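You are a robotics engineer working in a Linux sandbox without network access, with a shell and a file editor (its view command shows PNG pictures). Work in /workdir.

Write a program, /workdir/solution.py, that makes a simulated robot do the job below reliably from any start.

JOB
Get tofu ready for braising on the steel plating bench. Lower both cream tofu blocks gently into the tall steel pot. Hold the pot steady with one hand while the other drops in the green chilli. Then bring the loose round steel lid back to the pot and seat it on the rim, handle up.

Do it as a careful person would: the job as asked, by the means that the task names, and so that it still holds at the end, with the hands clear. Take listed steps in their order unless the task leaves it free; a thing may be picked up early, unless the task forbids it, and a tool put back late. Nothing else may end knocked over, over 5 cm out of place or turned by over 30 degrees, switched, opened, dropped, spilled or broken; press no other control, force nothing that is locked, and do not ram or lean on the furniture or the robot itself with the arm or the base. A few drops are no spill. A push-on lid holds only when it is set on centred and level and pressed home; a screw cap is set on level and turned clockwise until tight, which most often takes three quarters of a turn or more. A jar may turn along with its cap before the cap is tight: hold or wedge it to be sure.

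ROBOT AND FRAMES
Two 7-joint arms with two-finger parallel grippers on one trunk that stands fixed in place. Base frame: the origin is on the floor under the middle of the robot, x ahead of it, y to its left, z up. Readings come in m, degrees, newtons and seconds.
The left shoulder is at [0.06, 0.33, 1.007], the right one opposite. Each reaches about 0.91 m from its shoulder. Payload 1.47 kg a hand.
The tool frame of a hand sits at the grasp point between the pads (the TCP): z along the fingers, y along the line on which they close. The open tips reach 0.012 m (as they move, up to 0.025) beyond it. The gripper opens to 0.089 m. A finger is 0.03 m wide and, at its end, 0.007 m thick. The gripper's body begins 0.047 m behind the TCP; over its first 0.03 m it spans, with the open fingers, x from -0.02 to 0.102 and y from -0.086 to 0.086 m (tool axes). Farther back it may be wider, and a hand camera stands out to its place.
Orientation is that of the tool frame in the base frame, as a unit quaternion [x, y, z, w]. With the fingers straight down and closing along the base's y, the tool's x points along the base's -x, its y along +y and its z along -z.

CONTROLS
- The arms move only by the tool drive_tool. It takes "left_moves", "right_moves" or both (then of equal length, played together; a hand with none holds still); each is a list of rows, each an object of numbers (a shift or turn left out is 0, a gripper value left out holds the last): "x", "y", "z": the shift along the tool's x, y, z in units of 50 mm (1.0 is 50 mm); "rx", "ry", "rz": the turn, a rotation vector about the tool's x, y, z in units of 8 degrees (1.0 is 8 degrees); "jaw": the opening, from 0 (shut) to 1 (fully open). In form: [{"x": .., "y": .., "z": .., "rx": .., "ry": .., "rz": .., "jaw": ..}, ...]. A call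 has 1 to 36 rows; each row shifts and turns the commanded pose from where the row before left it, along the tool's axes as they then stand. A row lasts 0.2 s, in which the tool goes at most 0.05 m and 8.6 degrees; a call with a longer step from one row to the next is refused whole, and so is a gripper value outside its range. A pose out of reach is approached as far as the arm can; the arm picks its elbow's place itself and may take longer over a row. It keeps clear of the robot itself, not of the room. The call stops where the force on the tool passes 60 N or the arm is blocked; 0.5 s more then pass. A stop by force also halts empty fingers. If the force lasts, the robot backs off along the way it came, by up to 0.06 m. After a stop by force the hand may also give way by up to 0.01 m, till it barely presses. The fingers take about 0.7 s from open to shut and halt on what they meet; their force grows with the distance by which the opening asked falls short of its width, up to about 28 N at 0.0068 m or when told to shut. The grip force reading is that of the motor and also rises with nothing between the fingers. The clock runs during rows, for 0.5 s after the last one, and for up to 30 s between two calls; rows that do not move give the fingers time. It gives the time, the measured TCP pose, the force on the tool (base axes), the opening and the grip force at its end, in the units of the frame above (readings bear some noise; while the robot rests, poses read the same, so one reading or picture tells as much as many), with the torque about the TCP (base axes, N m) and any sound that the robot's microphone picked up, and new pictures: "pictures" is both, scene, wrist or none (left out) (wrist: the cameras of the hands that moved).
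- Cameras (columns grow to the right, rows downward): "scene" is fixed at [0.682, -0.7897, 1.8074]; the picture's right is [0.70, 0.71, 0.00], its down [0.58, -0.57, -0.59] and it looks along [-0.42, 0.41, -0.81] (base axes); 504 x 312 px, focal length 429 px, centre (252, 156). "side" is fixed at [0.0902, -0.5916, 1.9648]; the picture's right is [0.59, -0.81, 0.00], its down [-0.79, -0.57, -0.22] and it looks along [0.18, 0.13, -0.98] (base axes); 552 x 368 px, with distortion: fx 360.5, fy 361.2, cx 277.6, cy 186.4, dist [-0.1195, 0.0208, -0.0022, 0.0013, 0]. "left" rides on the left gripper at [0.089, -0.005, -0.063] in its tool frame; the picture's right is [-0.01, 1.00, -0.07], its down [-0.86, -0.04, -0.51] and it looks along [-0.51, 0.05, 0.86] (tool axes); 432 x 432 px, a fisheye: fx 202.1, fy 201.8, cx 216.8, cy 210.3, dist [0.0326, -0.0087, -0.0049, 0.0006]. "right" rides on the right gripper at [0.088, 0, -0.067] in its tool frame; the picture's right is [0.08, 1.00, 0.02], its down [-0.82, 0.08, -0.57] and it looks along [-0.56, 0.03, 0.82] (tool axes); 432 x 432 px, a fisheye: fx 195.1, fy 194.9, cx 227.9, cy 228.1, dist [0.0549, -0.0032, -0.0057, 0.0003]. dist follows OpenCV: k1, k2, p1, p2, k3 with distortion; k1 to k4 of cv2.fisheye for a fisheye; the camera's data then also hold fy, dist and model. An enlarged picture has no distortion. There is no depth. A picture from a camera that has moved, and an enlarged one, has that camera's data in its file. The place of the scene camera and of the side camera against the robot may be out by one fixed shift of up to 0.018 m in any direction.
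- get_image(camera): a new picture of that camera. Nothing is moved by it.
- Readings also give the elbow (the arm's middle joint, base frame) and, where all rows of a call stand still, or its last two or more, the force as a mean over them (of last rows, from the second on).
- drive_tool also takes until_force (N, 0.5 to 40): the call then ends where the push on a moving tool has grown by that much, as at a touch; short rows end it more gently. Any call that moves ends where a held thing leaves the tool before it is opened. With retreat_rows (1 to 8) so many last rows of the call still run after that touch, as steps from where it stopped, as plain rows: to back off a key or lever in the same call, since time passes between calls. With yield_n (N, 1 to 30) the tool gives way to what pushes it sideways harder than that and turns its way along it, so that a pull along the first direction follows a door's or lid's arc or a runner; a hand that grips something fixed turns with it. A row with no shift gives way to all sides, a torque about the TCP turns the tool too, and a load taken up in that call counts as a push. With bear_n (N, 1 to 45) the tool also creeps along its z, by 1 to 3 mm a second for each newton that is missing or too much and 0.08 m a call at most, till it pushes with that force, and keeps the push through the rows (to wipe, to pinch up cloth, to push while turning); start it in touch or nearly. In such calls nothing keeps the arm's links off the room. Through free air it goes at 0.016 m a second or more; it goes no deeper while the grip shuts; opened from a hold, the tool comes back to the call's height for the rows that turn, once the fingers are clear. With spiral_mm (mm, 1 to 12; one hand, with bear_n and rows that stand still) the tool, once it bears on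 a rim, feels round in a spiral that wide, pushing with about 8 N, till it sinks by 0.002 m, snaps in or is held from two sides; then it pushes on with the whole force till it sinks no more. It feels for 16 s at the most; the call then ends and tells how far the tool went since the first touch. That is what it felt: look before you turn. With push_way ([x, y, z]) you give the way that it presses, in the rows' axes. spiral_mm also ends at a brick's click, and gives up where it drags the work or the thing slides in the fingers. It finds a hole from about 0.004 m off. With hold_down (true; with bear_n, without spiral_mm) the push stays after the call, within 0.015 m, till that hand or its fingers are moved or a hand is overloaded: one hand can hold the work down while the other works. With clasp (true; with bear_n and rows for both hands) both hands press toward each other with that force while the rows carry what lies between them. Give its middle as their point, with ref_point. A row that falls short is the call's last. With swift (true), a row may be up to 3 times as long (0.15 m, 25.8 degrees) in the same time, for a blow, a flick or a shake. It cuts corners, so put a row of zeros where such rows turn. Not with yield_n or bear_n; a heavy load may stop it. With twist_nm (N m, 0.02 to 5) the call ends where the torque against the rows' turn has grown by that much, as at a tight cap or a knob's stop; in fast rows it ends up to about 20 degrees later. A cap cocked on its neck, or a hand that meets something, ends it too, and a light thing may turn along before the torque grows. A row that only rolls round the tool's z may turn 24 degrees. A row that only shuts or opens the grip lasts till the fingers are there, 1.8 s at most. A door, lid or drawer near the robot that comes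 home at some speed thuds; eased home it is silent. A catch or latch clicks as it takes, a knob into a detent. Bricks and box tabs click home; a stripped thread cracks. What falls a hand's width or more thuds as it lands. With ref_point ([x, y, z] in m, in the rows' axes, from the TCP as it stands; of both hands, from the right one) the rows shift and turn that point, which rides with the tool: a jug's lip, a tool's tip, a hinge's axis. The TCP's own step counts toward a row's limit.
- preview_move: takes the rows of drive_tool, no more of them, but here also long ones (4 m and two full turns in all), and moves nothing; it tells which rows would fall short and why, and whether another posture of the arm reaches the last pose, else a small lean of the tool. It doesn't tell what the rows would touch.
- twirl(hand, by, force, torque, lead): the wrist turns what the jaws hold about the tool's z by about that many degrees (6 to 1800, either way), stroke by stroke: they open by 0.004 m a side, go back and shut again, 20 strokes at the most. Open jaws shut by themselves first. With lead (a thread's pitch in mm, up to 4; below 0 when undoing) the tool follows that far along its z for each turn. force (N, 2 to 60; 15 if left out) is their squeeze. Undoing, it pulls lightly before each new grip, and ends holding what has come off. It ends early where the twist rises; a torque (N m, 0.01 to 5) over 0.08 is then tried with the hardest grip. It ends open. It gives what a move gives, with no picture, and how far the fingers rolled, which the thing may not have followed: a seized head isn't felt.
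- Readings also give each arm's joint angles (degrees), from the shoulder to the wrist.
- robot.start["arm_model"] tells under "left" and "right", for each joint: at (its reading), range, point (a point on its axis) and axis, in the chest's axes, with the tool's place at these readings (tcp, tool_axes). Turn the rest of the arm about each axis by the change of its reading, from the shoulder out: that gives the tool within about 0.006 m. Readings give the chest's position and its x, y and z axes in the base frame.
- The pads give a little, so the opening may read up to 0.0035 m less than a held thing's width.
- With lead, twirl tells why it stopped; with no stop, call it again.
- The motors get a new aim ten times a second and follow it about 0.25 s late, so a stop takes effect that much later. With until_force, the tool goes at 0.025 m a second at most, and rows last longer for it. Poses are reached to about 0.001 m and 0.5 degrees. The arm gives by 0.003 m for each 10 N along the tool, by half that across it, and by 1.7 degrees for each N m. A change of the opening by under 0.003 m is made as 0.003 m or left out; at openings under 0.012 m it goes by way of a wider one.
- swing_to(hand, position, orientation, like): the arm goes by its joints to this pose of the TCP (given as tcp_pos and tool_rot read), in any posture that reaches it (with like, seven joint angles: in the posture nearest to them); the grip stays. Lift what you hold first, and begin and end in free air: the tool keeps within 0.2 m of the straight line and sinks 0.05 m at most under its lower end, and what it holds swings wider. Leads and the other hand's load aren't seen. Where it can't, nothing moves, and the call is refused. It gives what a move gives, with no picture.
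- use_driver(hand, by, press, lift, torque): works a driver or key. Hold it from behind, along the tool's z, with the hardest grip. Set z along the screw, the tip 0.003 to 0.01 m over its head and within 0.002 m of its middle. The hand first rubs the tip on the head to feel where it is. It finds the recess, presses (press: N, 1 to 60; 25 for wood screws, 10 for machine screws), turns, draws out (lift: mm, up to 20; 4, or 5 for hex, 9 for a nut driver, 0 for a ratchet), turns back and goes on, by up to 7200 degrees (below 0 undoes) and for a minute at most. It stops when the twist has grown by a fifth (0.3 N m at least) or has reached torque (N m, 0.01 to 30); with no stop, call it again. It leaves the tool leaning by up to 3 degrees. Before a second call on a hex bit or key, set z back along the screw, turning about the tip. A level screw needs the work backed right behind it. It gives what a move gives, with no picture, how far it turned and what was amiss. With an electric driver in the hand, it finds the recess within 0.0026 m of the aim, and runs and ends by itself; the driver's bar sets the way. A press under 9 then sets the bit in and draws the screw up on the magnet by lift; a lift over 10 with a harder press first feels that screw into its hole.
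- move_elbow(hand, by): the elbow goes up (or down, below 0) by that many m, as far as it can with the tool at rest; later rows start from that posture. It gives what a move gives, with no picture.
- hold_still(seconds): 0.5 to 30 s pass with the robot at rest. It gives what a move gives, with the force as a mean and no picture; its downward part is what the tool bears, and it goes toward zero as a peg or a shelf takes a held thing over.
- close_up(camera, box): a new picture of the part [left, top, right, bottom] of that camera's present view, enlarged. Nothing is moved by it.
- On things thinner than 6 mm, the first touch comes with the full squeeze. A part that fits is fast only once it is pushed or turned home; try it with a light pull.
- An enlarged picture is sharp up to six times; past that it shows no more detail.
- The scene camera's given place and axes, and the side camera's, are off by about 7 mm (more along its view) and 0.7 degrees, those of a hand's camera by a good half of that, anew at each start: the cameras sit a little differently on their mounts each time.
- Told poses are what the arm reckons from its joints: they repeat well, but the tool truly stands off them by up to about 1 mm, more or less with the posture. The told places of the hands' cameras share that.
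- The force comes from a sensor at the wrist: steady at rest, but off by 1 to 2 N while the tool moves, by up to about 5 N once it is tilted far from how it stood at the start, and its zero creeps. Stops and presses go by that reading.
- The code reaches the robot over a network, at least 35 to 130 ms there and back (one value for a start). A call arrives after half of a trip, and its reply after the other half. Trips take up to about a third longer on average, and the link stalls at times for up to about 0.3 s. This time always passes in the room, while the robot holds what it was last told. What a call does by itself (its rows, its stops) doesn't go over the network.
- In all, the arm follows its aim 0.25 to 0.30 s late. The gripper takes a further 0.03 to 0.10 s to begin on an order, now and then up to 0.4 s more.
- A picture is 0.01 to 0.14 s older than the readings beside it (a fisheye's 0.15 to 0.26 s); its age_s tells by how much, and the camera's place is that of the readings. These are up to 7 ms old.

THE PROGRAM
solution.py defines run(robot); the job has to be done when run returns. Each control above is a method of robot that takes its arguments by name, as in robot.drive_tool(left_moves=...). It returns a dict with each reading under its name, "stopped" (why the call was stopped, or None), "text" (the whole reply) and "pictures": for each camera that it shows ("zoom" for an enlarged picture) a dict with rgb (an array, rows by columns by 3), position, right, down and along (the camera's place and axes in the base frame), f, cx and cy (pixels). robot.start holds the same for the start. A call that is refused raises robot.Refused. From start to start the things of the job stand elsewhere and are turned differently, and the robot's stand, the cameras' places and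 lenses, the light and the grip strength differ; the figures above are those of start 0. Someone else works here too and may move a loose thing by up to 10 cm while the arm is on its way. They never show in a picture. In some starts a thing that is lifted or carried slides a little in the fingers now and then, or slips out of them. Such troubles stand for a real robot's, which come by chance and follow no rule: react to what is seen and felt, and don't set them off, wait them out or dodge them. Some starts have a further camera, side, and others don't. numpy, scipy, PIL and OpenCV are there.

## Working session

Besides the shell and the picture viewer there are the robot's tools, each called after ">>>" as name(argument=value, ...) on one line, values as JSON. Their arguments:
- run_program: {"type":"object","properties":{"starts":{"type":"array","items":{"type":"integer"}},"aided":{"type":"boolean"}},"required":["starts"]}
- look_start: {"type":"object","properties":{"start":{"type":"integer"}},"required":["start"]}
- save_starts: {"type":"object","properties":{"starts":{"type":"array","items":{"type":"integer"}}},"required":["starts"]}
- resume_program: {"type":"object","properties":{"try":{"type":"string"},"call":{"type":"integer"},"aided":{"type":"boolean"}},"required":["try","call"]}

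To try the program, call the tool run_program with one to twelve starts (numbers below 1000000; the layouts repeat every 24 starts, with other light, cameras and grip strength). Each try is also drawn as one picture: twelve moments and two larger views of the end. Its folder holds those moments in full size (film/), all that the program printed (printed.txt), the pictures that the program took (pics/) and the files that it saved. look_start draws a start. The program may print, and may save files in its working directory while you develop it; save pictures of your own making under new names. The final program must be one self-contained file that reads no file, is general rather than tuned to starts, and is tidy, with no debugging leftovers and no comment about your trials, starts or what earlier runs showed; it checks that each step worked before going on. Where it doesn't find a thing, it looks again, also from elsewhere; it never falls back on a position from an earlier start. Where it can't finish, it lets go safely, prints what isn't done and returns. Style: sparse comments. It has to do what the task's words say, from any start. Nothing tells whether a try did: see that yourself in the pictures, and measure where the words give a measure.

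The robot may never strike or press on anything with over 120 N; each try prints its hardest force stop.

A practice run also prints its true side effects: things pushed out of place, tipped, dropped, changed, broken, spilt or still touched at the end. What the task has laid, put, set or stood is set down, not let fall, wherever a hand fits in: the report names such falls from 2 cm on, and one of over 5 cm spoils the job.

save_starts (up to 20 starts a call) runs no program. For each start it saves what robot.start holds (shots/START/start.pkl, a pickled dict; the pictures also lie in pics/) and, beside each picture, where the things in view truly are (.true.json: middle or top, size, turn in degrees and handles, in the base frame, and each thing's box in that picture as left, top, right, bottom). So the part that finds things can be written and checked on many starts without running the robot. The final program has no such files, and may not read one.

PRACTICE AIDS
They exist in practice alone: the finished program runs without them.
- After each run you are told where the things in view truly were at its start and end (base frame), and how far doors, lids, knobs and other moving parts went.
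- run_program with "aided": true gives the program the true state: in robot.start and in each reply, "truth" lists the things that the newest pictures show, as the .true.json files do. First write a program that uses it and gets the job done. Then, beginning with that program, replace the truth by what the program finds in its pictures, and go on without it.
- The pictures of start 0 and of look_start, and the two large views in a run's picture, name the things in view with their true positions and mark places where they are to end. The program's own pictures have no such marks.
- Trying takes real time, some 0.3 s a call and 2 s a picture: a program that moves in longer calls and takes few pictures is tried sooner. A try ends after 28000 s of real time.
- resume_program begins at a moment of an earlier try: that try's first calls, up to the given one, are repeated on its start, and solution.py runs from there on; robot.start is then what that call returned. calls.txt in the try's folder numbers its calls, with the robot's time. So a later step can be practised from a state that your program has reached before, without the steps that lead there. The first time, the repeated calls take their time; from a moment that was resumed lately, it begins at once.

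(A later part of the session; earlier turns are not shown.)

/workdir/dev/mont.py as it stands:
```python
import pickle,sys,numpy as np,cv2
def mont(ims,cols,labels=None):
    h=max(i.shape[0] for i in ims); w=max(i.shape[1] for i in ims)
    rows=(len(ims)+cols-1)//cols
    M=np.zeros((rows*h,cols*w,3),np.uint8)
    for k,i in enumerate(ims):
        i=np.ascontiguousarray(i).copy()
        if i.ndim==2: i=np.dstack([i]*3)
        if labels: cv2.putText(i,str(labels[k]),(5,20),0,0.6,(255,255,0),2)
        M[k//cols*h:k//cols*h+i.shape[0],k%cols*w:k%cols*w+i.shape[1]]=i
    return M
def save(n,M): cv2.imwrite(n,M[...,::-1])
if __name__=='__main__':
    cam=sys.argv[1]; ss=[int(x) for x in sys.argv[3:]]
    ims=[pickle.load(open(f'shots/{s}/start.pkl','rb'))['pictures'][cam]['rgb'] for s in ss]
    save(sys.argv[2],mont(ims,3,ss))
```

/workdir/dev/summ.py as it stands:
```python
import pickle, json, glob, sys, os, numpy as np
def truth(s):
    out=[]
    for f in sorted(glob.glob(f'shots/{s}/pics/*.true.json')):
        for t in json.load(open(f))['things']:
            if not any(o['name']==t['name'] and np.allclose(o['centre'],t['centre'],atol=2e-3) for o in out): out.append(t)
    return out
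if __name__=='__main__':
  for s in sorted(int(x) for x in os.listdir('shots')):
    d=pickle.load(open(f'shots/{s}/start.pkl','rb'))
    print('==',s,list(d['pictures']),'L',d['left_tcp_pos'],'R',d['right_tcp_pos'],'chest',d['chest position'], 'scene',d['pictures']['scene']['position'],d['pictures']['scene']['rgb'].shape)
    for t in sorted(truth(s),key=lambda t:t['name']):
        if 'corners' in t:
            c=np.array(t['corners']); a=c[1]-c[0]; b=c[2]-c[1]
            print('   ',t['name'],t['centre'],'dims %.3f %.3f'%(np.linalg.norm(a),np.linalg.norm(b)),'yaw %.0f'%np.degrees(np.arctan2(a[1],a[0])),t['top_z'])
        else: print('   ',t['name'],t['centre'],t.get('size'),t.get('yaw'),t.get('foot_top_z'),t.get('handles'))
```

View /workdir/v/scene_a.png

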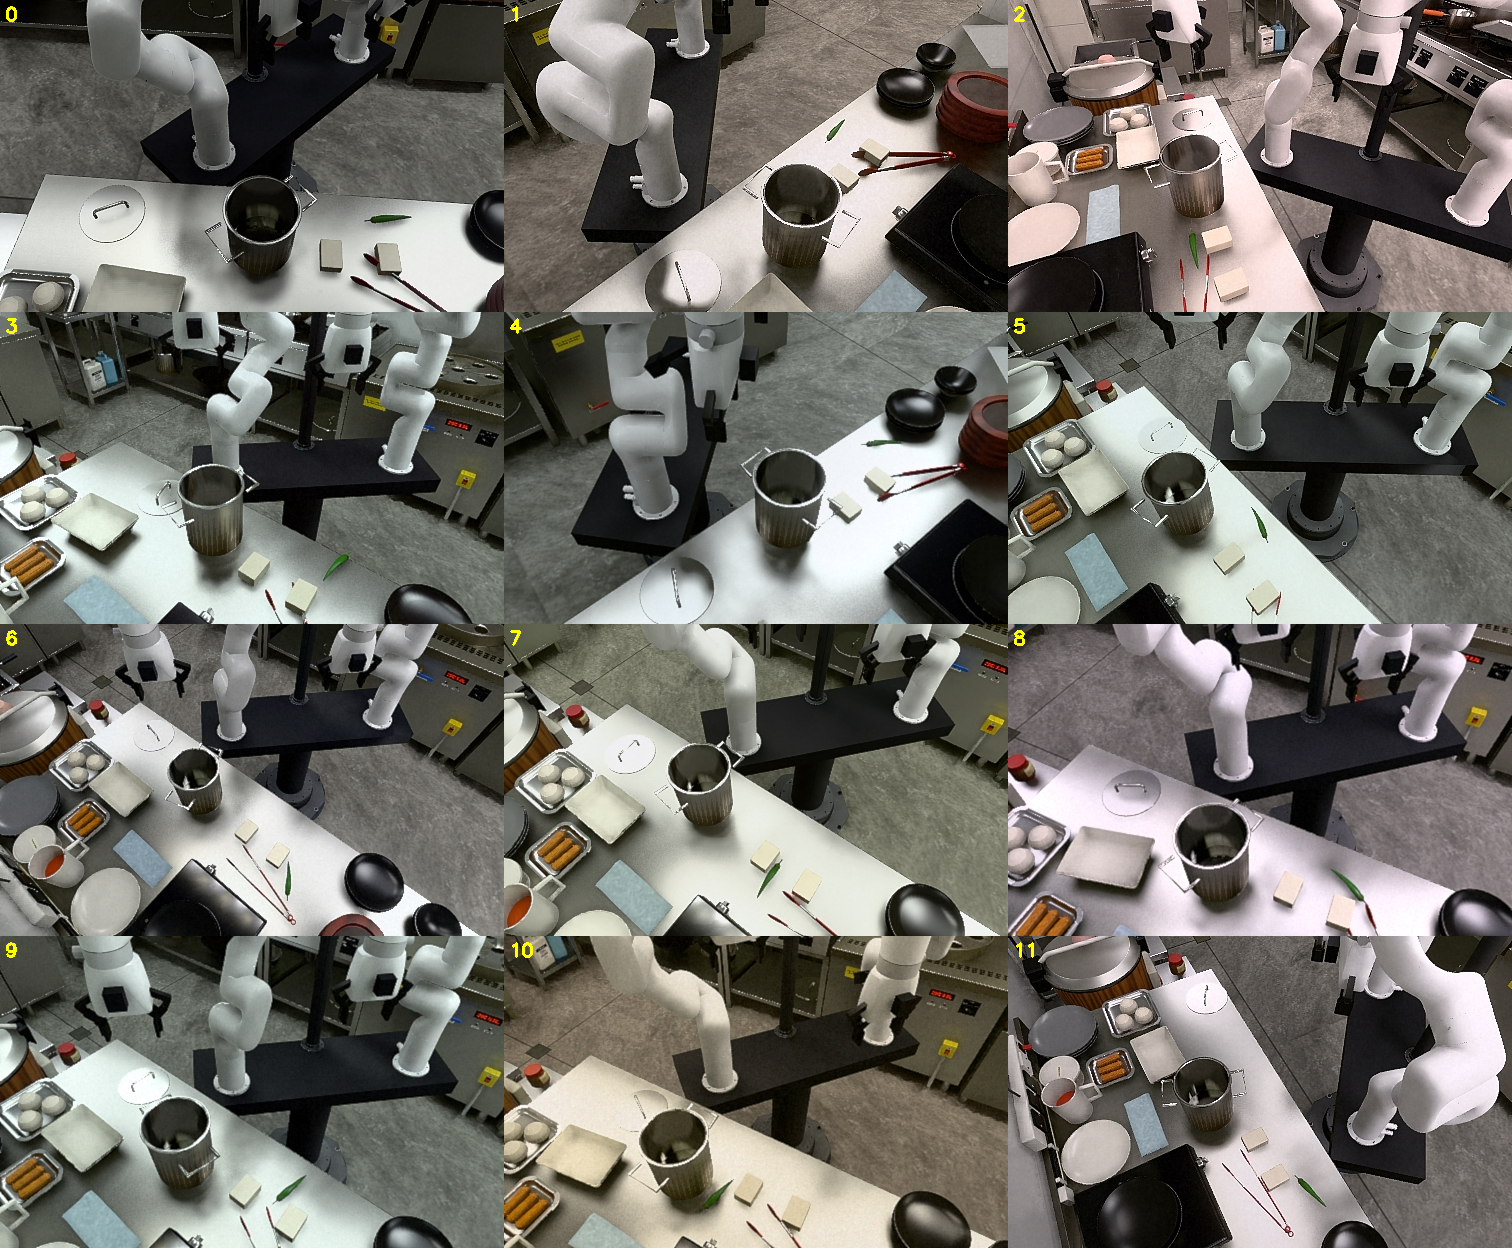

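View /workdir/v/scene_b.png

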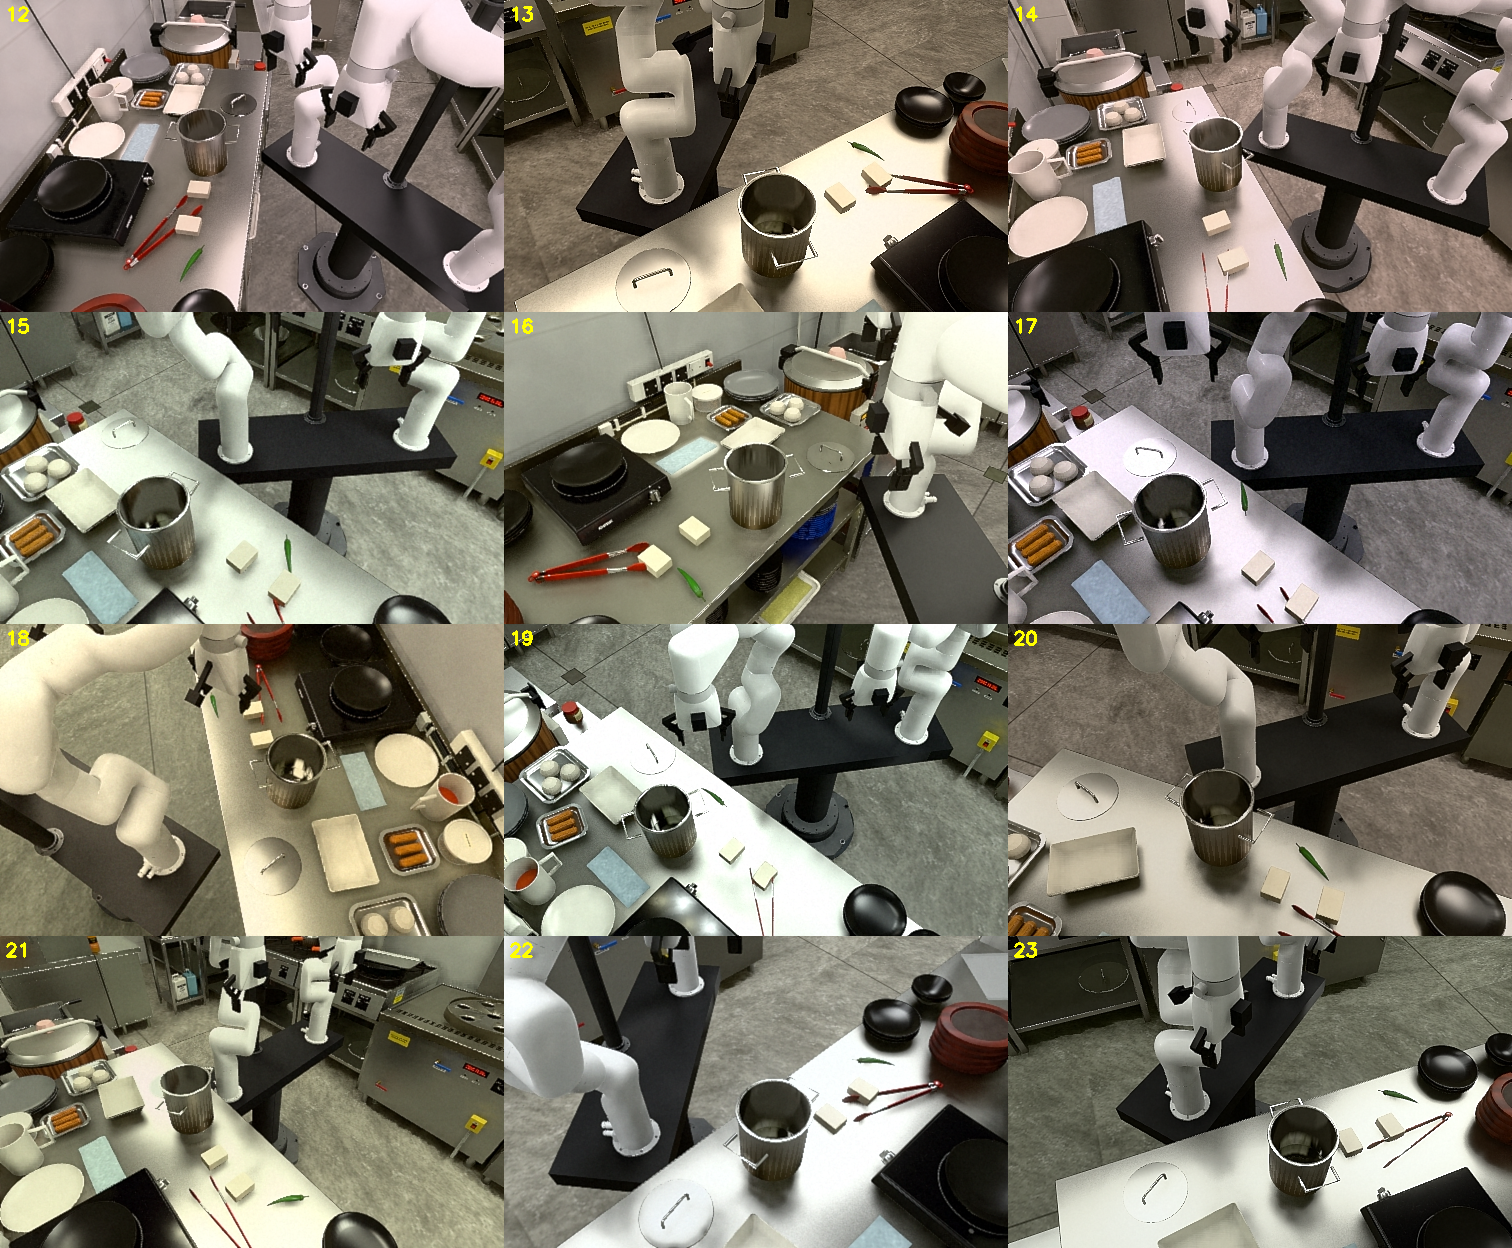

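View /workdir/v/side_a.png

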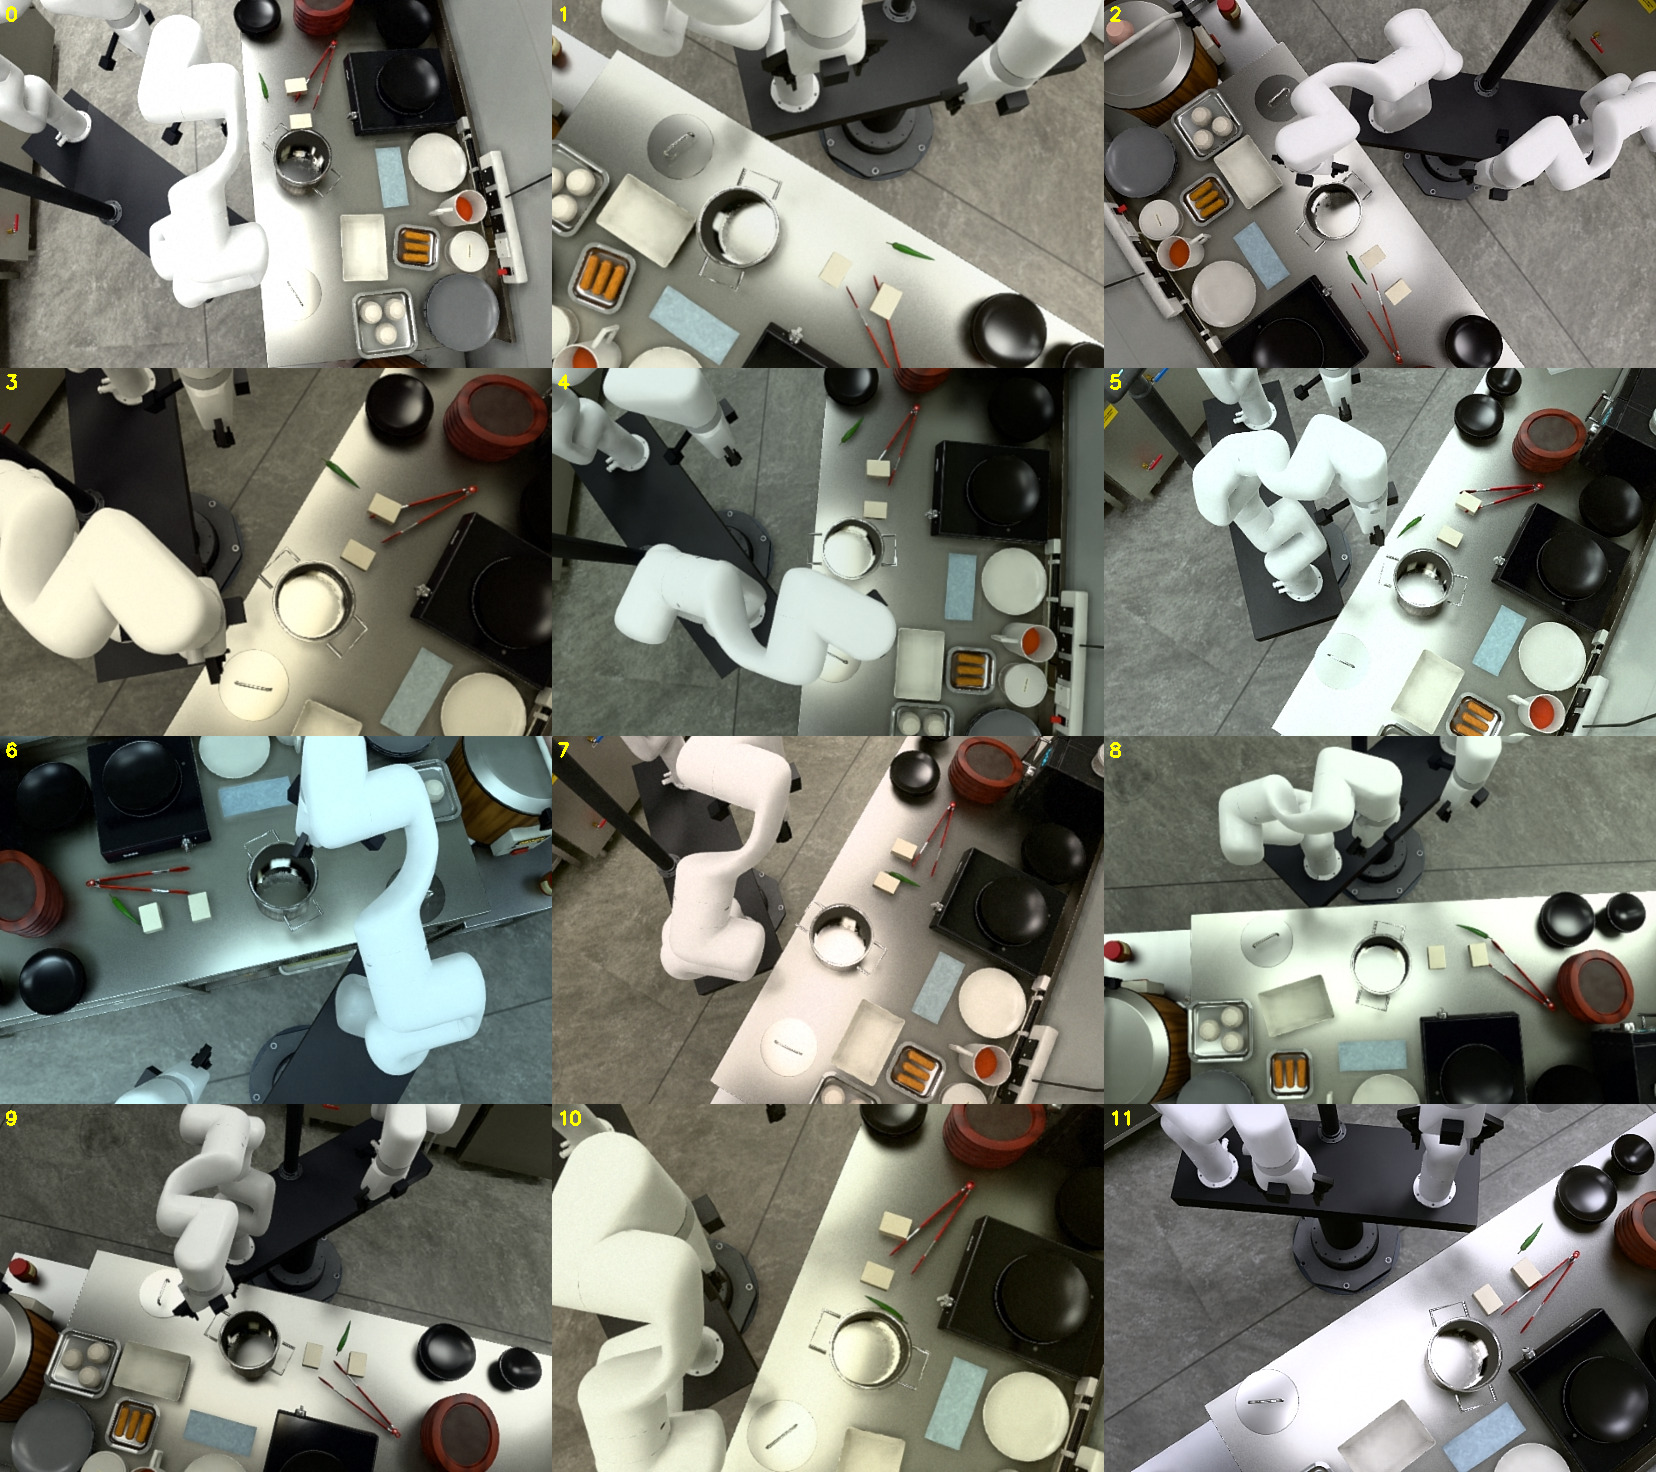

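```bash
cd /workdir
cat > dev/lib0.py <<'E'
import numpy as np, cv2, pickle
from scipy.spatial.transform import Rotation as Rot, Slerp

def down(yaw, tilt=0.0):
    """Tool x points along azimuth yaw; tilt>0 lifts the camera side."""
    c, s = np.cos(np.radians(yaw)), np.sin(np.radians(yaw))
    x = np.array([c, s, 0.]); z = np.array([0, 0, -1.])
    R = np.column_stack([x, np.cross(z, x), z])
    return R @ Rot.from_euler('y', tilt, degrees=True).as_matrix()

class B:
    def __init__(s, robot):
        s.r = robot; s.last = robot.start; s.n = 0
    def pose(s, h):
        return np.array(s.last[h+'_tcp_pos']), Rot.from_quat(s.last[h+'_tool_rot']).as_matrix()
    def rows(s, h, p, R, step=0.045, ang=8.0):
        p0, R0 = s.pose(h)
        R = R0 if R is None else R
        w = Rot.from_matrix(R0.T @ R).as_rotvec()
        n = max(1, int(np.ceil(np.linalg.norm(p-p0)/step)), int(np.ceil(np.degrees(np.linalg.norm(w))/ang)))
        out = []
        for i in range(n):
            Ri = R0 @ Rot.from_rotvec(w*i/n).as_matrix()
            d = Ri.T @ (p-p0)/n/0.05; t = np.degrees(w)/n/8
            out.append(dict(zip(('x','y','z','rx','ry','rz'), map(float, [*d, *t]))))
        return out
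    def drive(s, h, rows, **k):
        while rows:
            s.last = s.r.drive_tool(**{h+'_moves': rows[:36]}, **k); rows = rows[36:]
            if s.last['stopped']: print('  STOPPED', s.last['stopped']); break
        return s.last
    def move(s, h, p, R=None, jaw=None, step=0.045, **k):
        p = np.array(p, float)
        rows = s.rows(h, p, R, step)
        if jaw is not None: rows[0]['jaw'] = jaw
        s.drive(h, rows, **k)
        q, Q = s.pose(h)
        print('move', h, np.round(p,4), 'err', np.round((q-p)*1000,1), 'ang', 0 if R is None else round(np.degrees(Rot.from_matrix(R.T@Q).magnitude()),2), 'F', s.last[h+'_ft_force'], 'T', s.last[h+'_ft_torque'], 'gap', s.last[h+'_finger_gap'], s.last[h+'_finger_force'], 't', s.last['clock'])
        return s.last
    def jaw(s, h, gap, **k):
        s.drive(h, [{'jaw': float(np.clip(gap/0.089, 0, 1))}], **k)
        print('jaw', round(gap,4), 'gap', s.last[h+'_finger_gap'], 'force', s.last[h+'_finger_force'], 'F', s.last[h+'_ft_force'])
    def truth(s, name):
        return [t for t in s.last['truth'] if t['name'] == name]
E
cat > dev/e1.py <<'E'
def run(robot):
    b = B(robot); h='right'
    print([k for k in robot.start], dir(robot))
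    pot = b.truth('soup pot')[0]; tofus = sorted(b.truth('tofu block'), key=lambda t: np.linalg.norm(np.array(t['centre'])-pot['centre']))
    t = tofus[0]; c = np.array(t['corners']); a = c[1]-c[0]; e = c[2]-c[1]
    if np.linalg.norm(a) < np.linalg.norm(e): a, e = e, a
    yaw = np.degrees(np.arctan2(a[1], a[0]))
    if np.cos(np.radians(yaw-180)) < 0: yaw += 180
    R = down(yaw); ctr = np.array(t['centre']); pc = np.array(pot['centre']); rim = pot['foot_top_z'][1]
    b.move(h, [ctr[0], ctr[1], 1.1], R, pictures='both')
    print(b.last['text'])
    robot.close_up(camera='right', box=[140,120,320,300])
    b.move(h, ctr+[0,0,0.1], R, jaw=0.07/0.089, pictures='wrist')
    b.move(h, ctr+[0,0,0.008], R, step=0.02, pictures='wrist')
    for g in (0.058, 0.055, 0.052, 0.049, 0.046, 0.043):
        b.jaw(h, g)
    robot.get_image(camera='right')
    b.move(h, ctr+[0,0,0.05], R, step=0.01, pictures='both')
    print(b.truth('tofu block'))
    b.move(h, [ctr[0], ctr[1], rim+0.06], R)
    b.move(h, [pc[0], pc[1], rim+0.06], R, pictures='both')
    r = robot.close_up(camera='scene', box=[190,90,330,230])
    b.move(h, [pc[0], pc[1], rim-0.1], R, step=0.004, until_force=3, pictures='both')
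    print(b.last['text'])
    r = robot.close_up(camera='scene', box=[190,120,330,260])
    p,_ = b.pose(h); print('depth', rim-p[2])
    b.move(h, p+[0,0,0.004], R)
    b.jaw(h, 0.056, pictures='both')
    print(b.last['text'])
    b.move(h, [pc[0], pc[1], rim+0.1], R, pictures='both')
    print(b.truth('tofu block'))
E
cat dev/lib0.py dev/e1.py > solution.py
```

```text
(no output)
```

>>> run_program(starts=[0], aided=true)

```text
start 0: the program ran to its end; ended at 32 s after 20 calls; force stops 0; side effects: soup pot was pushed out of place; soup pot is still touched; tofu is still touched; picture: runs/003_start0/film.png
truly, at the start (base frame, m): tofu block middle [0.524, -0.366, 0.834]; soup pot middle [0.385, -0.459, 0.909], turned 83.0 degrees; tofu block middle [0.623, -0.277, 0.834]; chilli middle [0.562, -0.183, 0.829], turned -128.0 degrees; pot lid middle [0.065, -0.669, 0.839], turned -112.0 degrees
truly, at the end (base frame, m): tofu block middle [0.386, -0.459, 1.084]; soup pot middle [0.385, -0.457, 1.075], turned 83.0 degrees; tofu block middle [0.623, -0.277, 0.834]; chilli middle [0.562, -0.183, 0.829], turned -128.0 degrees; pot lid middle [0.065, -0.669, 0.839], turned -112.0 degrees; induction plate heat dial middle [0.636, -0.492, 0.855], turned to 210.0 degrees (shut 210.0, open 0.0); takeaway tray middle [0.299, -0.758, 0.843], turned -143.0 degrees; takeaway tray middle [0.299, -0.758, 0.837], turned -143.0 degrees; bench cloth middle [0.553, -0.716, 0.82], its own corners [[0.656, -0.681, 0.819], [0.655, -0.682, 0.821], [0.503, -0.809, 0.821], [0.505, -0.811, 0.819]], 53% lying open; tongs middle [0.716, -0.328, 0.834], turned -169.0 degrees
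truly, parts that move: induction plate heat dial turns from 210 (shut) to 0 (open) degrees: 210 at the start, 210 to 210 on the way, 210 at the end
t 24.0
clock: 24.0
left_tcp_pos: [0.3198, -0.0206, 1.1894]
left_tool_rot: [0.0, 1.0, 0.0, 0.0]
left_ft_force: [-0.3, -0.2, -0.4]
left_ft_torque: [0.02, -0.04, 0.0]
left_finger_gap: 0.0888
left_finger_force: 0.1
left_joint angles: [48.6, -3.3, 4.6, 83.6, 0.3, 99.7, -126.8]
left_elbow: [0.08, 0.301, 1.3029]
right_tcp_pos: [0.3857, -0.4601, 0.9221]
right_tool_rot: [0.411, 0.912, 0.002, 0.001]
right_ft_force: [-0.3, -0.2, -0.4]
right_ft_torque: [0.07, -0.04, 0.0]
right_finger_gap: 0.0439
right_finger_force: 4.4
right_joint angles: [43.7, -40.7, -58.7, 142.4, -37.2, 66.6, -122.4]
right_elbow: [-0.032, -0.48, 1.247]
right joints allow a turn about the tool's z of: [330.0, -70.0]
chest position: [0.0001, -0.0, 1.0068]
chest axes: [[1.0, 0.0, 0.0], [0.0, 1.0, 0.0], [0.0, 0.0, 1.0]]
stopped in row 36 (right hand): the force on the tool changed by as much as was asked; the commanded pose now lies on the row's line, as far along as the tool got
depth 0.07689999999999997
move right [ 0.3857 -0.4601  0.9261] err [-0.4  0.3  0. ] ang 0.26 F [-0.2, -0.1, -0.9] T [0.03, -0.03, -0.01] gap 0.0439 4.4 t 24.9
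jaw 0.056 gap 0.0455 force 0.1 F [0.5, -0.6, 0.5]
clock: 30.5
left_tcp_pos: [0.3198, -0.0207, 1.1894]
left_tool_rot: [0.0, 1.0, 0.0, 0.0]
left_ft_force: [0.0, 0.0, -0.2]
left_mean force: [-0.11, -0.1, -0.18]
left_ft_torque: [-0.01, 0.0, 0.0]
left_finger_gap: 0.0888
left_finger_force: 0.0
left_joint angles: [48.6, -3.3, 4.6, 83.6, 0.3, 99.7, -126.8]
left_elbow: [0.08, 0.301, 1.3029]
right_tcp_pos: [0.3855, -0.4599, 0.9264]
right_tool_rot: [0.411, 0.912, 0.002, 0.001]
right_ft_force: [0.5, -0.6, 0.5]
right_mean force: [0.34, -0.56, 0.37]
right_ft_torque: [0.04, -0.03, -0.01]
right_finger_gap: 0.0455
right_finger_force: 0.1
right_joint angles: [43.5, -41.0, -58.1, 142.0, -36.9, 67.4, -122.4]
right_elbow: [-0.0342, -0.48, 1.246]
right joints allow a turn about the tool's z of: [330.0, -70.0]
chest position: [0.0001, -0.0, 1.0068]
chest axes: [[1.0, 0.0, 0.0], [0.0, 1.0, 0.0], [0.0, 0.0, 1.0]]
move right [ 0.385 -0.459  1.099] err [-0.1  0.5 -6.1] ang 0.33 F [0.3, 0.0, -11.6] T [0.02, 0.01, -0.01] gap 0.0455 0.0 t 31.9
[{'name': 'tofu block', 'centre': [0.386, -0.459, 1.084], 'corners': [[0.345, -0.449, 1.085], [0.391, -0.5, 1.085], [0.426, -0.468, 1.083], [0.381, -0.417, 1.085]], 'top_z': 1.1}, {'name': 'tofu block', 'centre': [0.623, -0.277, 0.834], 'corners': [[0.582, -0.269, 0.834], [0.629, -0.318, 0.835], [0.663, -0.285, 0.833], [0.616, -0.235, 0.834]], 'top_z': 0.849}]
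```

```bash
cd /workdir; ls runs/003_start0 runs/003_start0/*/; head -60 runs/003_start0/printed.txt | cut -c1-260; cat runs/003_start0/calls.txt | cut -c1-200
```

```text
runs/003_start0:
calls.txt
film
film.png
pics
printed.txt
solution.py

runs/003_start0/film/:
00_0s.png
01_2s.png
02_2s.png
03_7s.png
04_13s.png
05_16s.png
06_16s.png
07_24s.png
08_31s.png
09_32s.png
10_32s.png
11_32s.png

runs/003_start0/pics/:
000_left.json
000_left.png
000_right.json
000_right.png
000_scene.json
000_scene.png
000_side.json
000_side.png
001_right.json
001_right.png
001_scene.json
001_scene.png
002_zoom.json
002_zoom.png
003_right.json
003_right.png
004_right.json
004_right.png
012_right.json
012_right.png
013_right.json
013_right.png
013_scene.json
013_scene.png
015_right.json
015_right.png
015_scene.json
015_scene.png
016_zoom.json
016_zoom.png
017_right.json
017_right.png
017_scene.json
017_scene.png
018_zoom.json
018_zoom.png
020_right.json
020_right.png
020_scene.json
020_scene.png
021_right.json
021_right.png
021_scene.json
021_scene.png
['stopped', 'text', 'clock', 'left_tcp_pos', 'left_tool_rot', 'left_ft_force', 'left_ft_torque', 'left_finger_gap', 'left_finger_force', 'left_joint angles', 'left_elbow', 'right_tcp_pos', 'right_tool_rot', 'right_ft_force', 'right_ft_torque', 'right_finger_ga
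move right [ 0.524 -0.366  1.1  ] err [-0.2 -1.9  0.1] ang 0.27 F [0.1, -0.8, 0.2] T [0.09, 0.0, -0.01] gap 0.0888 0.0 t 2.0
clock: 2.0
left_tcp_pos: [0.3193, -0.0213, 1.1895]
left_tool_rot: [0.001, 1.0, 0.0, 0.0]
left_ft_force: [-0.1, -0.4, 0.0]
left_ft_torque: [0.06, -0.01, 0.0]
left_finger_gap: 0.0888
left_finger_force: 0.1
left_joint angles: [48.6, -3.3, 4.6, 83.6, 0.3, 99.7, -126.8]
left_elbow: [0.08, 0.301, 1.3029]
right_tcp_pos: [0.5238, -0.3679, 1.1001]
right_tool_rot: [0.412, 0.911, -0.001, -0.002]
right_ft_force: [0.1, -0.8, 0.2]
right_ft_torque: [0.09, 0.0, -0.01]
right_finger_gap: 0.0888
right_finger_force: 0.0
right_joint angles: [64.4, -5.2, -65.7, 97.3, -4.8, 85.1, -132.2]
right_elbow: [0.1011, -0.3551, 1.3011]
right joints allow a turn about the tool's z of: [310.0, -80.0]
chest position: [0.0001, -0.0002, 1.0068]
chest axes: [[1.0, -0.0001, 0.0], [0.0001, 1.0, 0.0002], [0.0, -0.0002, 1.0]]
move right [ 0.524 -0.366  0.934] err [1.2 1.6 0.9] ang 0.28 F [-0.1, -0.2, 0.4] T [0.05, -0.02, -0.01] gap 0.0699 0.1 t 3.6
move right [ 0.524 -0.366  0.842] err [-0.3  0.7 -1.1] ang 0.15 F [-0.4, -0.2, 0.3] T [0.05, -0.06, -0.01] gap 0.0699 0.1 t 5.4
jaw 0.058 gap 0.058 force 0.0 F [-0.4, -0.2, 0.4]
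jaw 0.055 gap 0.0547 force 0.0 F [-0.3, -0.2, 0.3]
jaw 0.052 gap 0.052 force 0.2 F [-0.2, -0.1, 0.6]
jaw 0.049 gap 0.0492 force 0.6 F [-0.3, 0.0, 1.3]
jaw 0.046 gap 0.0455 force 4.4 F [-1.4, -0.1, 4.0]
jaw 0.043 gap 0.0437 force 5.6 F [-0.8, 0.0, 3.3]
move right [ 0.524 -0.366  0.884] err [ 0.5  0.2 -1.2] ang 0.29 F [-0.1, -0.1, -0.8] T [0.04, -0.02, -0.02] gap 0.0439 4.4 t 13.1
[{'name': 'tofu block', 'centre': [0.526, -0.366, 0.874], 'corners': [[0.485, -0.356, 0.874], [0.53, -0.407, 0.874], [0.566, -0.375, 0.873], [0.52, -0.324, 0.874]], 'top_z': 0.889}, {'name': 'tofu block', 'centre': [0.623, -0.277, 0.834], 'corners': [[0.582, -
move right [ 0.524 -0.366  1.059] err [-0.5  0.6  0. ] ang 0.37 F [0.0, -0.1, -0.9] T [0.04, 0.0, -0.01] gap 0.0439 4.0 t 14.7
move right [ 0.385 -0.459  1.059] err [ 0.3 -1.  -0.7] ang 0.17 F [0.4, 0.2, -0.8] T [0.01, 0.05, 0.0] gap 0.0439 3.7 t 16.1
  STOPPED stopped in row 36 (right hand): the force on the tool changed by as much as was asked; the commanded pose now lies on the row's line, as far along as the tool got
move right [ 0.385 -0.459  0.899] err [ 0.7 -1.1 23.1] ang 0.26 F [-0.3, -0.2, -0.4] T [0.07, -0.04, 0.0] gap 0.0439 4.4 t 24.0
clock: 24.0
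left_tcp_pos: [0.3198, -0.0206, 1.1894]
left_tool_rot: [0.0, 1.0, 0.0, 0.0]
left_ft_force: [-0.3, -0.2, -0.4]
left_ft_torque: [0.02, -0.04, 0.0]
left_finger_gap: 0.0888
left_finger_force: 0.1
left_joint angles: [48.6, -3.3, 4.6, 83.6, 0.3, 99.7, -126.8]
left_elbow: [0.08, 0.301, 1.3029]
right_tcp_pos: [0.3857, -0.4601, 0.9221]
right_tool_rot: [0.411, 0.912, 0.002, 0.001]
right_ft_force: [-0.3, -0.2, -0.4]
right_ft_torque: [0.07, -0.04, 0.0]
right_finger_gap: 0.0439
right_finger_force: 4.4
right_joint angles: [43.7, -40.7, -58.7, 142.4, -37.2, 66.6, -122.4]
right_elbow: [-0.032, -0.48, 1.247]
right joints allow a turn about the tool's z of: [330.0, -70.0]
chest position: [0.0001, -0.0, 1.0068]
chest axes: [[1.0, 0.0, 0.0], [0.0, 1.0, 0.0], [0.0, 0.0, 1.0]]
stopped in row 36 (right hand): the force on the tool changed by as much as was asked; the commanded pose now lies on the row's line, as far along as the tool got
depth 0.07689999999999997
move right [ 0.3857 -0.4601  0.9261] err [-0.4  0.3  0. ] ang 0.26 F [-0.2, -0.1, -0.9] T [0.03, -0.03, -0.01] gap 0.0439 4.4 t 24.9
jaw 0.056 gap 0.0455 force 0.1 F [0.5, -0.6, 0.5]
1 2.0 s drive_tool
2 2.1 s close_up
3 3.6 s drive_tool
4 5.4 s drive_tool
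5 6.4 s drive_tool
6 7.2 s drive_tool
7 8.0 s drive_tool
8 9.3 s drive_tool
9 10.3 s drive_tool
10 11.3 s drive_tool
11 11.4 s get_image
12 13.1 s drive_tool
13 14.7 s drive_tool
14 16.1 s drive_tool
15 16.2 s close_up
16 24.0 s drive_tool
17 24.1 s close_up
18 24.9 s drive_tool
19 30.5 s drive_tool
20 31.9 s drive_tool
```

View /workdir/runs/003_start0/film.png

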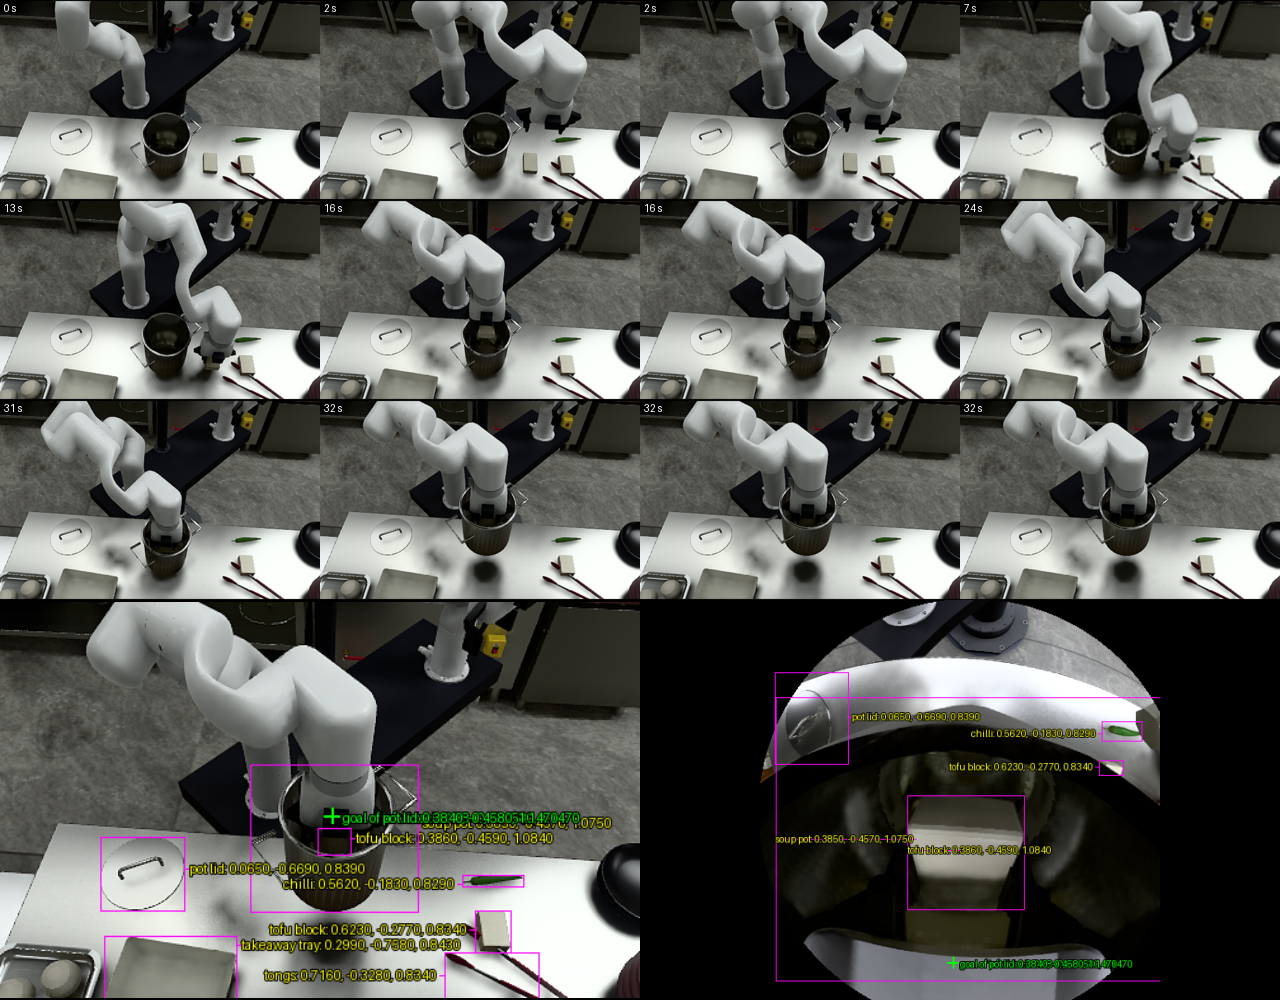

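```bash
cd /workdir; cat > dev/e2.py <<'E'
def run(robot):
    b = B(robot); h='right'
    pot = b.truth('soup pot')[0]; tofus = sorted(b.truth('tofu block'), key=lambda t: np.linalg.norm(np.array(t['centre'])-pot['centre']))
    for t, depth in zip(tofus, (0.035, 0.035)):
        c = np.array(t['corners']); a = c[1]-c[0]; e = c[2]-c[1]
        if np.linalg.norm(a) < np.linalg.norm(e): a, e = e, a
        yaw = np.degrees(np.arctan2(a[1], a[0]))
        if np.cos(np.radians(yaw-180)) < 0: yaw += 180
        R = down(yaw); ctr = np.array(t['centre']); pc = np.array(pot['centre']); rim = pot['foot_top_z'][1]
        b.move(h, [ctr[0], ctr[1], 1.06], R, jaw=0.065/0.089)
        b.move(h, ctr+[0,0,0.06], R)
        b.move(h, ctr+[0,0,0.022], R, step=0.02, pictures='wrist')
        for g in (0.052, 0.0455):
            b.jaw(h, g)
        b.move(h, ctr+[0,0,0.05], R, step=0.01)
        b.move(h, [ctr[0], ctr[1], rim+0.06], R)
        b.move(h, [pc[0], pc[1], rim+0.06], R)
        b.move(h, [pc[0], pc[1], rim-depth], R, step=0.004, until_force=3, pictures='both')
        print(b.truth('tofu block'))
        b.jaw(h, 0.052, pictures='both')
        print(b.last['text'].split('\n')[-2:])
        b.move(h, [pc[0], pc[1], rim+0.1], R, pictures='both')
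        print(b.truth('tofu block'))
    # look at the gripper from the other wrist camera and the scene
    b.move(h, [0.35, -0.25, 1.1], down(45), jaw=0.045/0.089, pictures='scene')
    robot.close_up(camera='scene', box=[250,0,420,170])
    b.move(h, [0.35, -0.25, 1.1], down(135), pictures='scene')
    robot.close_up(camera='scene', box=[250,0,420,170])
E
cat dev/lib0.py dev/e2.py > solution.py
```

```text
(no output)
```

>>> run_program(starts=[0], aided=true)

```text
start 0: the program ran to its end; ended at 53 s after 26 calls; force stops 0; side effects: none; picture: runs/004_start0/film.png
truly, at the start (base frame, m): tofu block middle [0.524, -0.366, 0.834]; soup pot middle [0.385, -0.459, 0.909], turned 83.0 degrees; tofu block middle [0.623, -0.277, 0.834]; chilli middle [0.562, -0.183, 0.829], turned -128.0 degrees; pot lid middle [0.065, -0.669, 0.839], turned -112.0 degrees
truly, at the end (base frame, m): tofu block middle [0.387, -0.46, 0.84]; soup pot middle [0.385, -0.459, 0.909], turned 83.0 degrees; tofu block middle [0.633, -0.273, 0.834]; chilli middle [0.562, -0.183, 0.829], turned -128.0 degrees; pot lid middle [0.065, -0.669, 0.839], turned -112.0 degrees; induction plate heat dial middle [0.636, -0.492, 0.855], turned to 210.0 degrees (shut 210.0, open 0.0)
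truly, parts that move: induction plate heat dial turns from 210 (shut) to 0 (open) degrees: 210 at the start, 210 to 210 on the way, 210 at the end
, -0.419, 0.84], [0.347, -0.449, 0.84]], 'top_z': 0.854}, {'name': 'tofu block', 'centre': [0.623, -0.277, 0.834], 'corners': [[0.582, -0.269, 0.834], [0.629, -0.318, 0.835], [0.663, -0.285, 0.833], [0.616, -0.235, 0.834]], 'top_z': 0.849}]
move right [ 0.623 -0.277  1.06 ] err [1.5 0.2 0. ] ang 0.12 F [-0.5, -0.2, 0.0] T [0.05, -0.09, -0.01] gap 0.0649 0.1 t 23.8
move right [ 0.623 -0.277  0.894] err [ 0.  -1.4 -0.1] ang 0.16 F [-0.1, -0.5, 0.0] T [0.08, -0.04, 0.0] gap 0.0649 0.0 t 25.2
move right [ 0.623 -0.277  0.856] err [-1.6 -0.1  9.9] ang 0.94 F [-10.7, 0.6, 20.0] T [-0.57, 0.59, -0.22] gap 0.0683 9.4 t 26.4
jaw 0.052 gap 0.0559 force 12.8 F [-19.3, -0.9, 27.8]
jaw 0.0455 gap 0.0513 force 15.4 F [-22.2, -2.7, 29.2]
move right [ 0.623 -0.277  0.884] err [  3.    1.9 -11.4] ang 1.6 F [-5.2, -1.9, 6.5] T [-0.18, 0.14, -0.11] gap 0.0467 3.7 t 34.9
move right [ 0.623 -0.277  1.059] err [-0.7  1.3 -2.4] ang 0.54 F [0.1, -0.4, -0.3] T [0.09, 0.01, 0.0] gap 0.0455 0.1 t 36.5
move right [ 0.385 -0.459  1.059] err [ 1.2 -1.2  0.2] ang 0.39 F [-0.4, 0.0, -0.1] T [-0.02, -0.05, -0.02] gap 0.0455 0.1 t 38.6
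move right [ 0.385 -0.459  0.964] err [-0.2  0.6 -0.7] ang 0.41 F [-0.1, 0.1, 0.5] T [0.0, -0.01, 0.0] gap 0.0455 0.0 t 44.0
[{'name': 'tofu block', 'centre': [0.387, -0.46, 0.84], 'corners': [[0.39, -0.502, 0.84], [0.427, -0.471, 0.839], [0.384, -0.419, 0.84], [0.347, -0.449, 0.84]], 'top_z': 0.854}, {'name': 'tofu block', 'centre': [0.633, -0.273, 0.834], 'corners': [[0.592, -0.265, 0.834], [0.639, -0.314, 0.835], [0.674, -0.281, 0.833], [0.626, -0.232, 0.834]], 'top_z': 0.849}]
jaw 0.052 gap 0.0515 force 0.1 F [-0.1, 0.1, 0.5]
['chest position: [-0.0002, 0.0, 1.007]', 'chest axes: [[1.0, 0.0, 0.0], [0.0, 1.0, 0.0], [0.0, 0.0, 1.0]]']
move right [ 0.385 -0.459  1.099] err [-0.2  0.4  0.2] ang 0.34 F [-0.3, -0.4, -0.1] T [0.07, -0.04, -0.01] gap 0.0515 0.0 t 46.5
[{'name': 'tofu block', 'centre': [0.387, -0.46, 0.84], 'corners': [[0.39, -0.502, 0.84], [0.427, -0.471, 0.839], [0.384, -0.419, 0.84], [0.347, -0.449, 0.84]], 'top_z': 0.854}, {'name': 'tofu block', 'centre': [0.633, -0.273, 0.834], 'corners': [[0.592, -0.265, 0.834], [0.639, -0.314, 0.835], [0.674, -0.281, 0.833], [0.626, -0.232, 0.834]], 'top_z': 0.849}]
move right [ 0.35 -0.25  1.1 ] err [-0.6 -1.2 -0.3] ang 0.26 F [-0.1, -0.5, -0.1] T [0.08, -0.01, 0.0] gap 0.0449 0.0 t 49.5
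move right [ 0.35 -0.25  1.1 ] err [0.3 0.  0. ] ang 0.51 F [0.1, -0.1, 0.3] T [0.04, 0.01, 0.0] gap 0.0449 0.1 t 52.6
```

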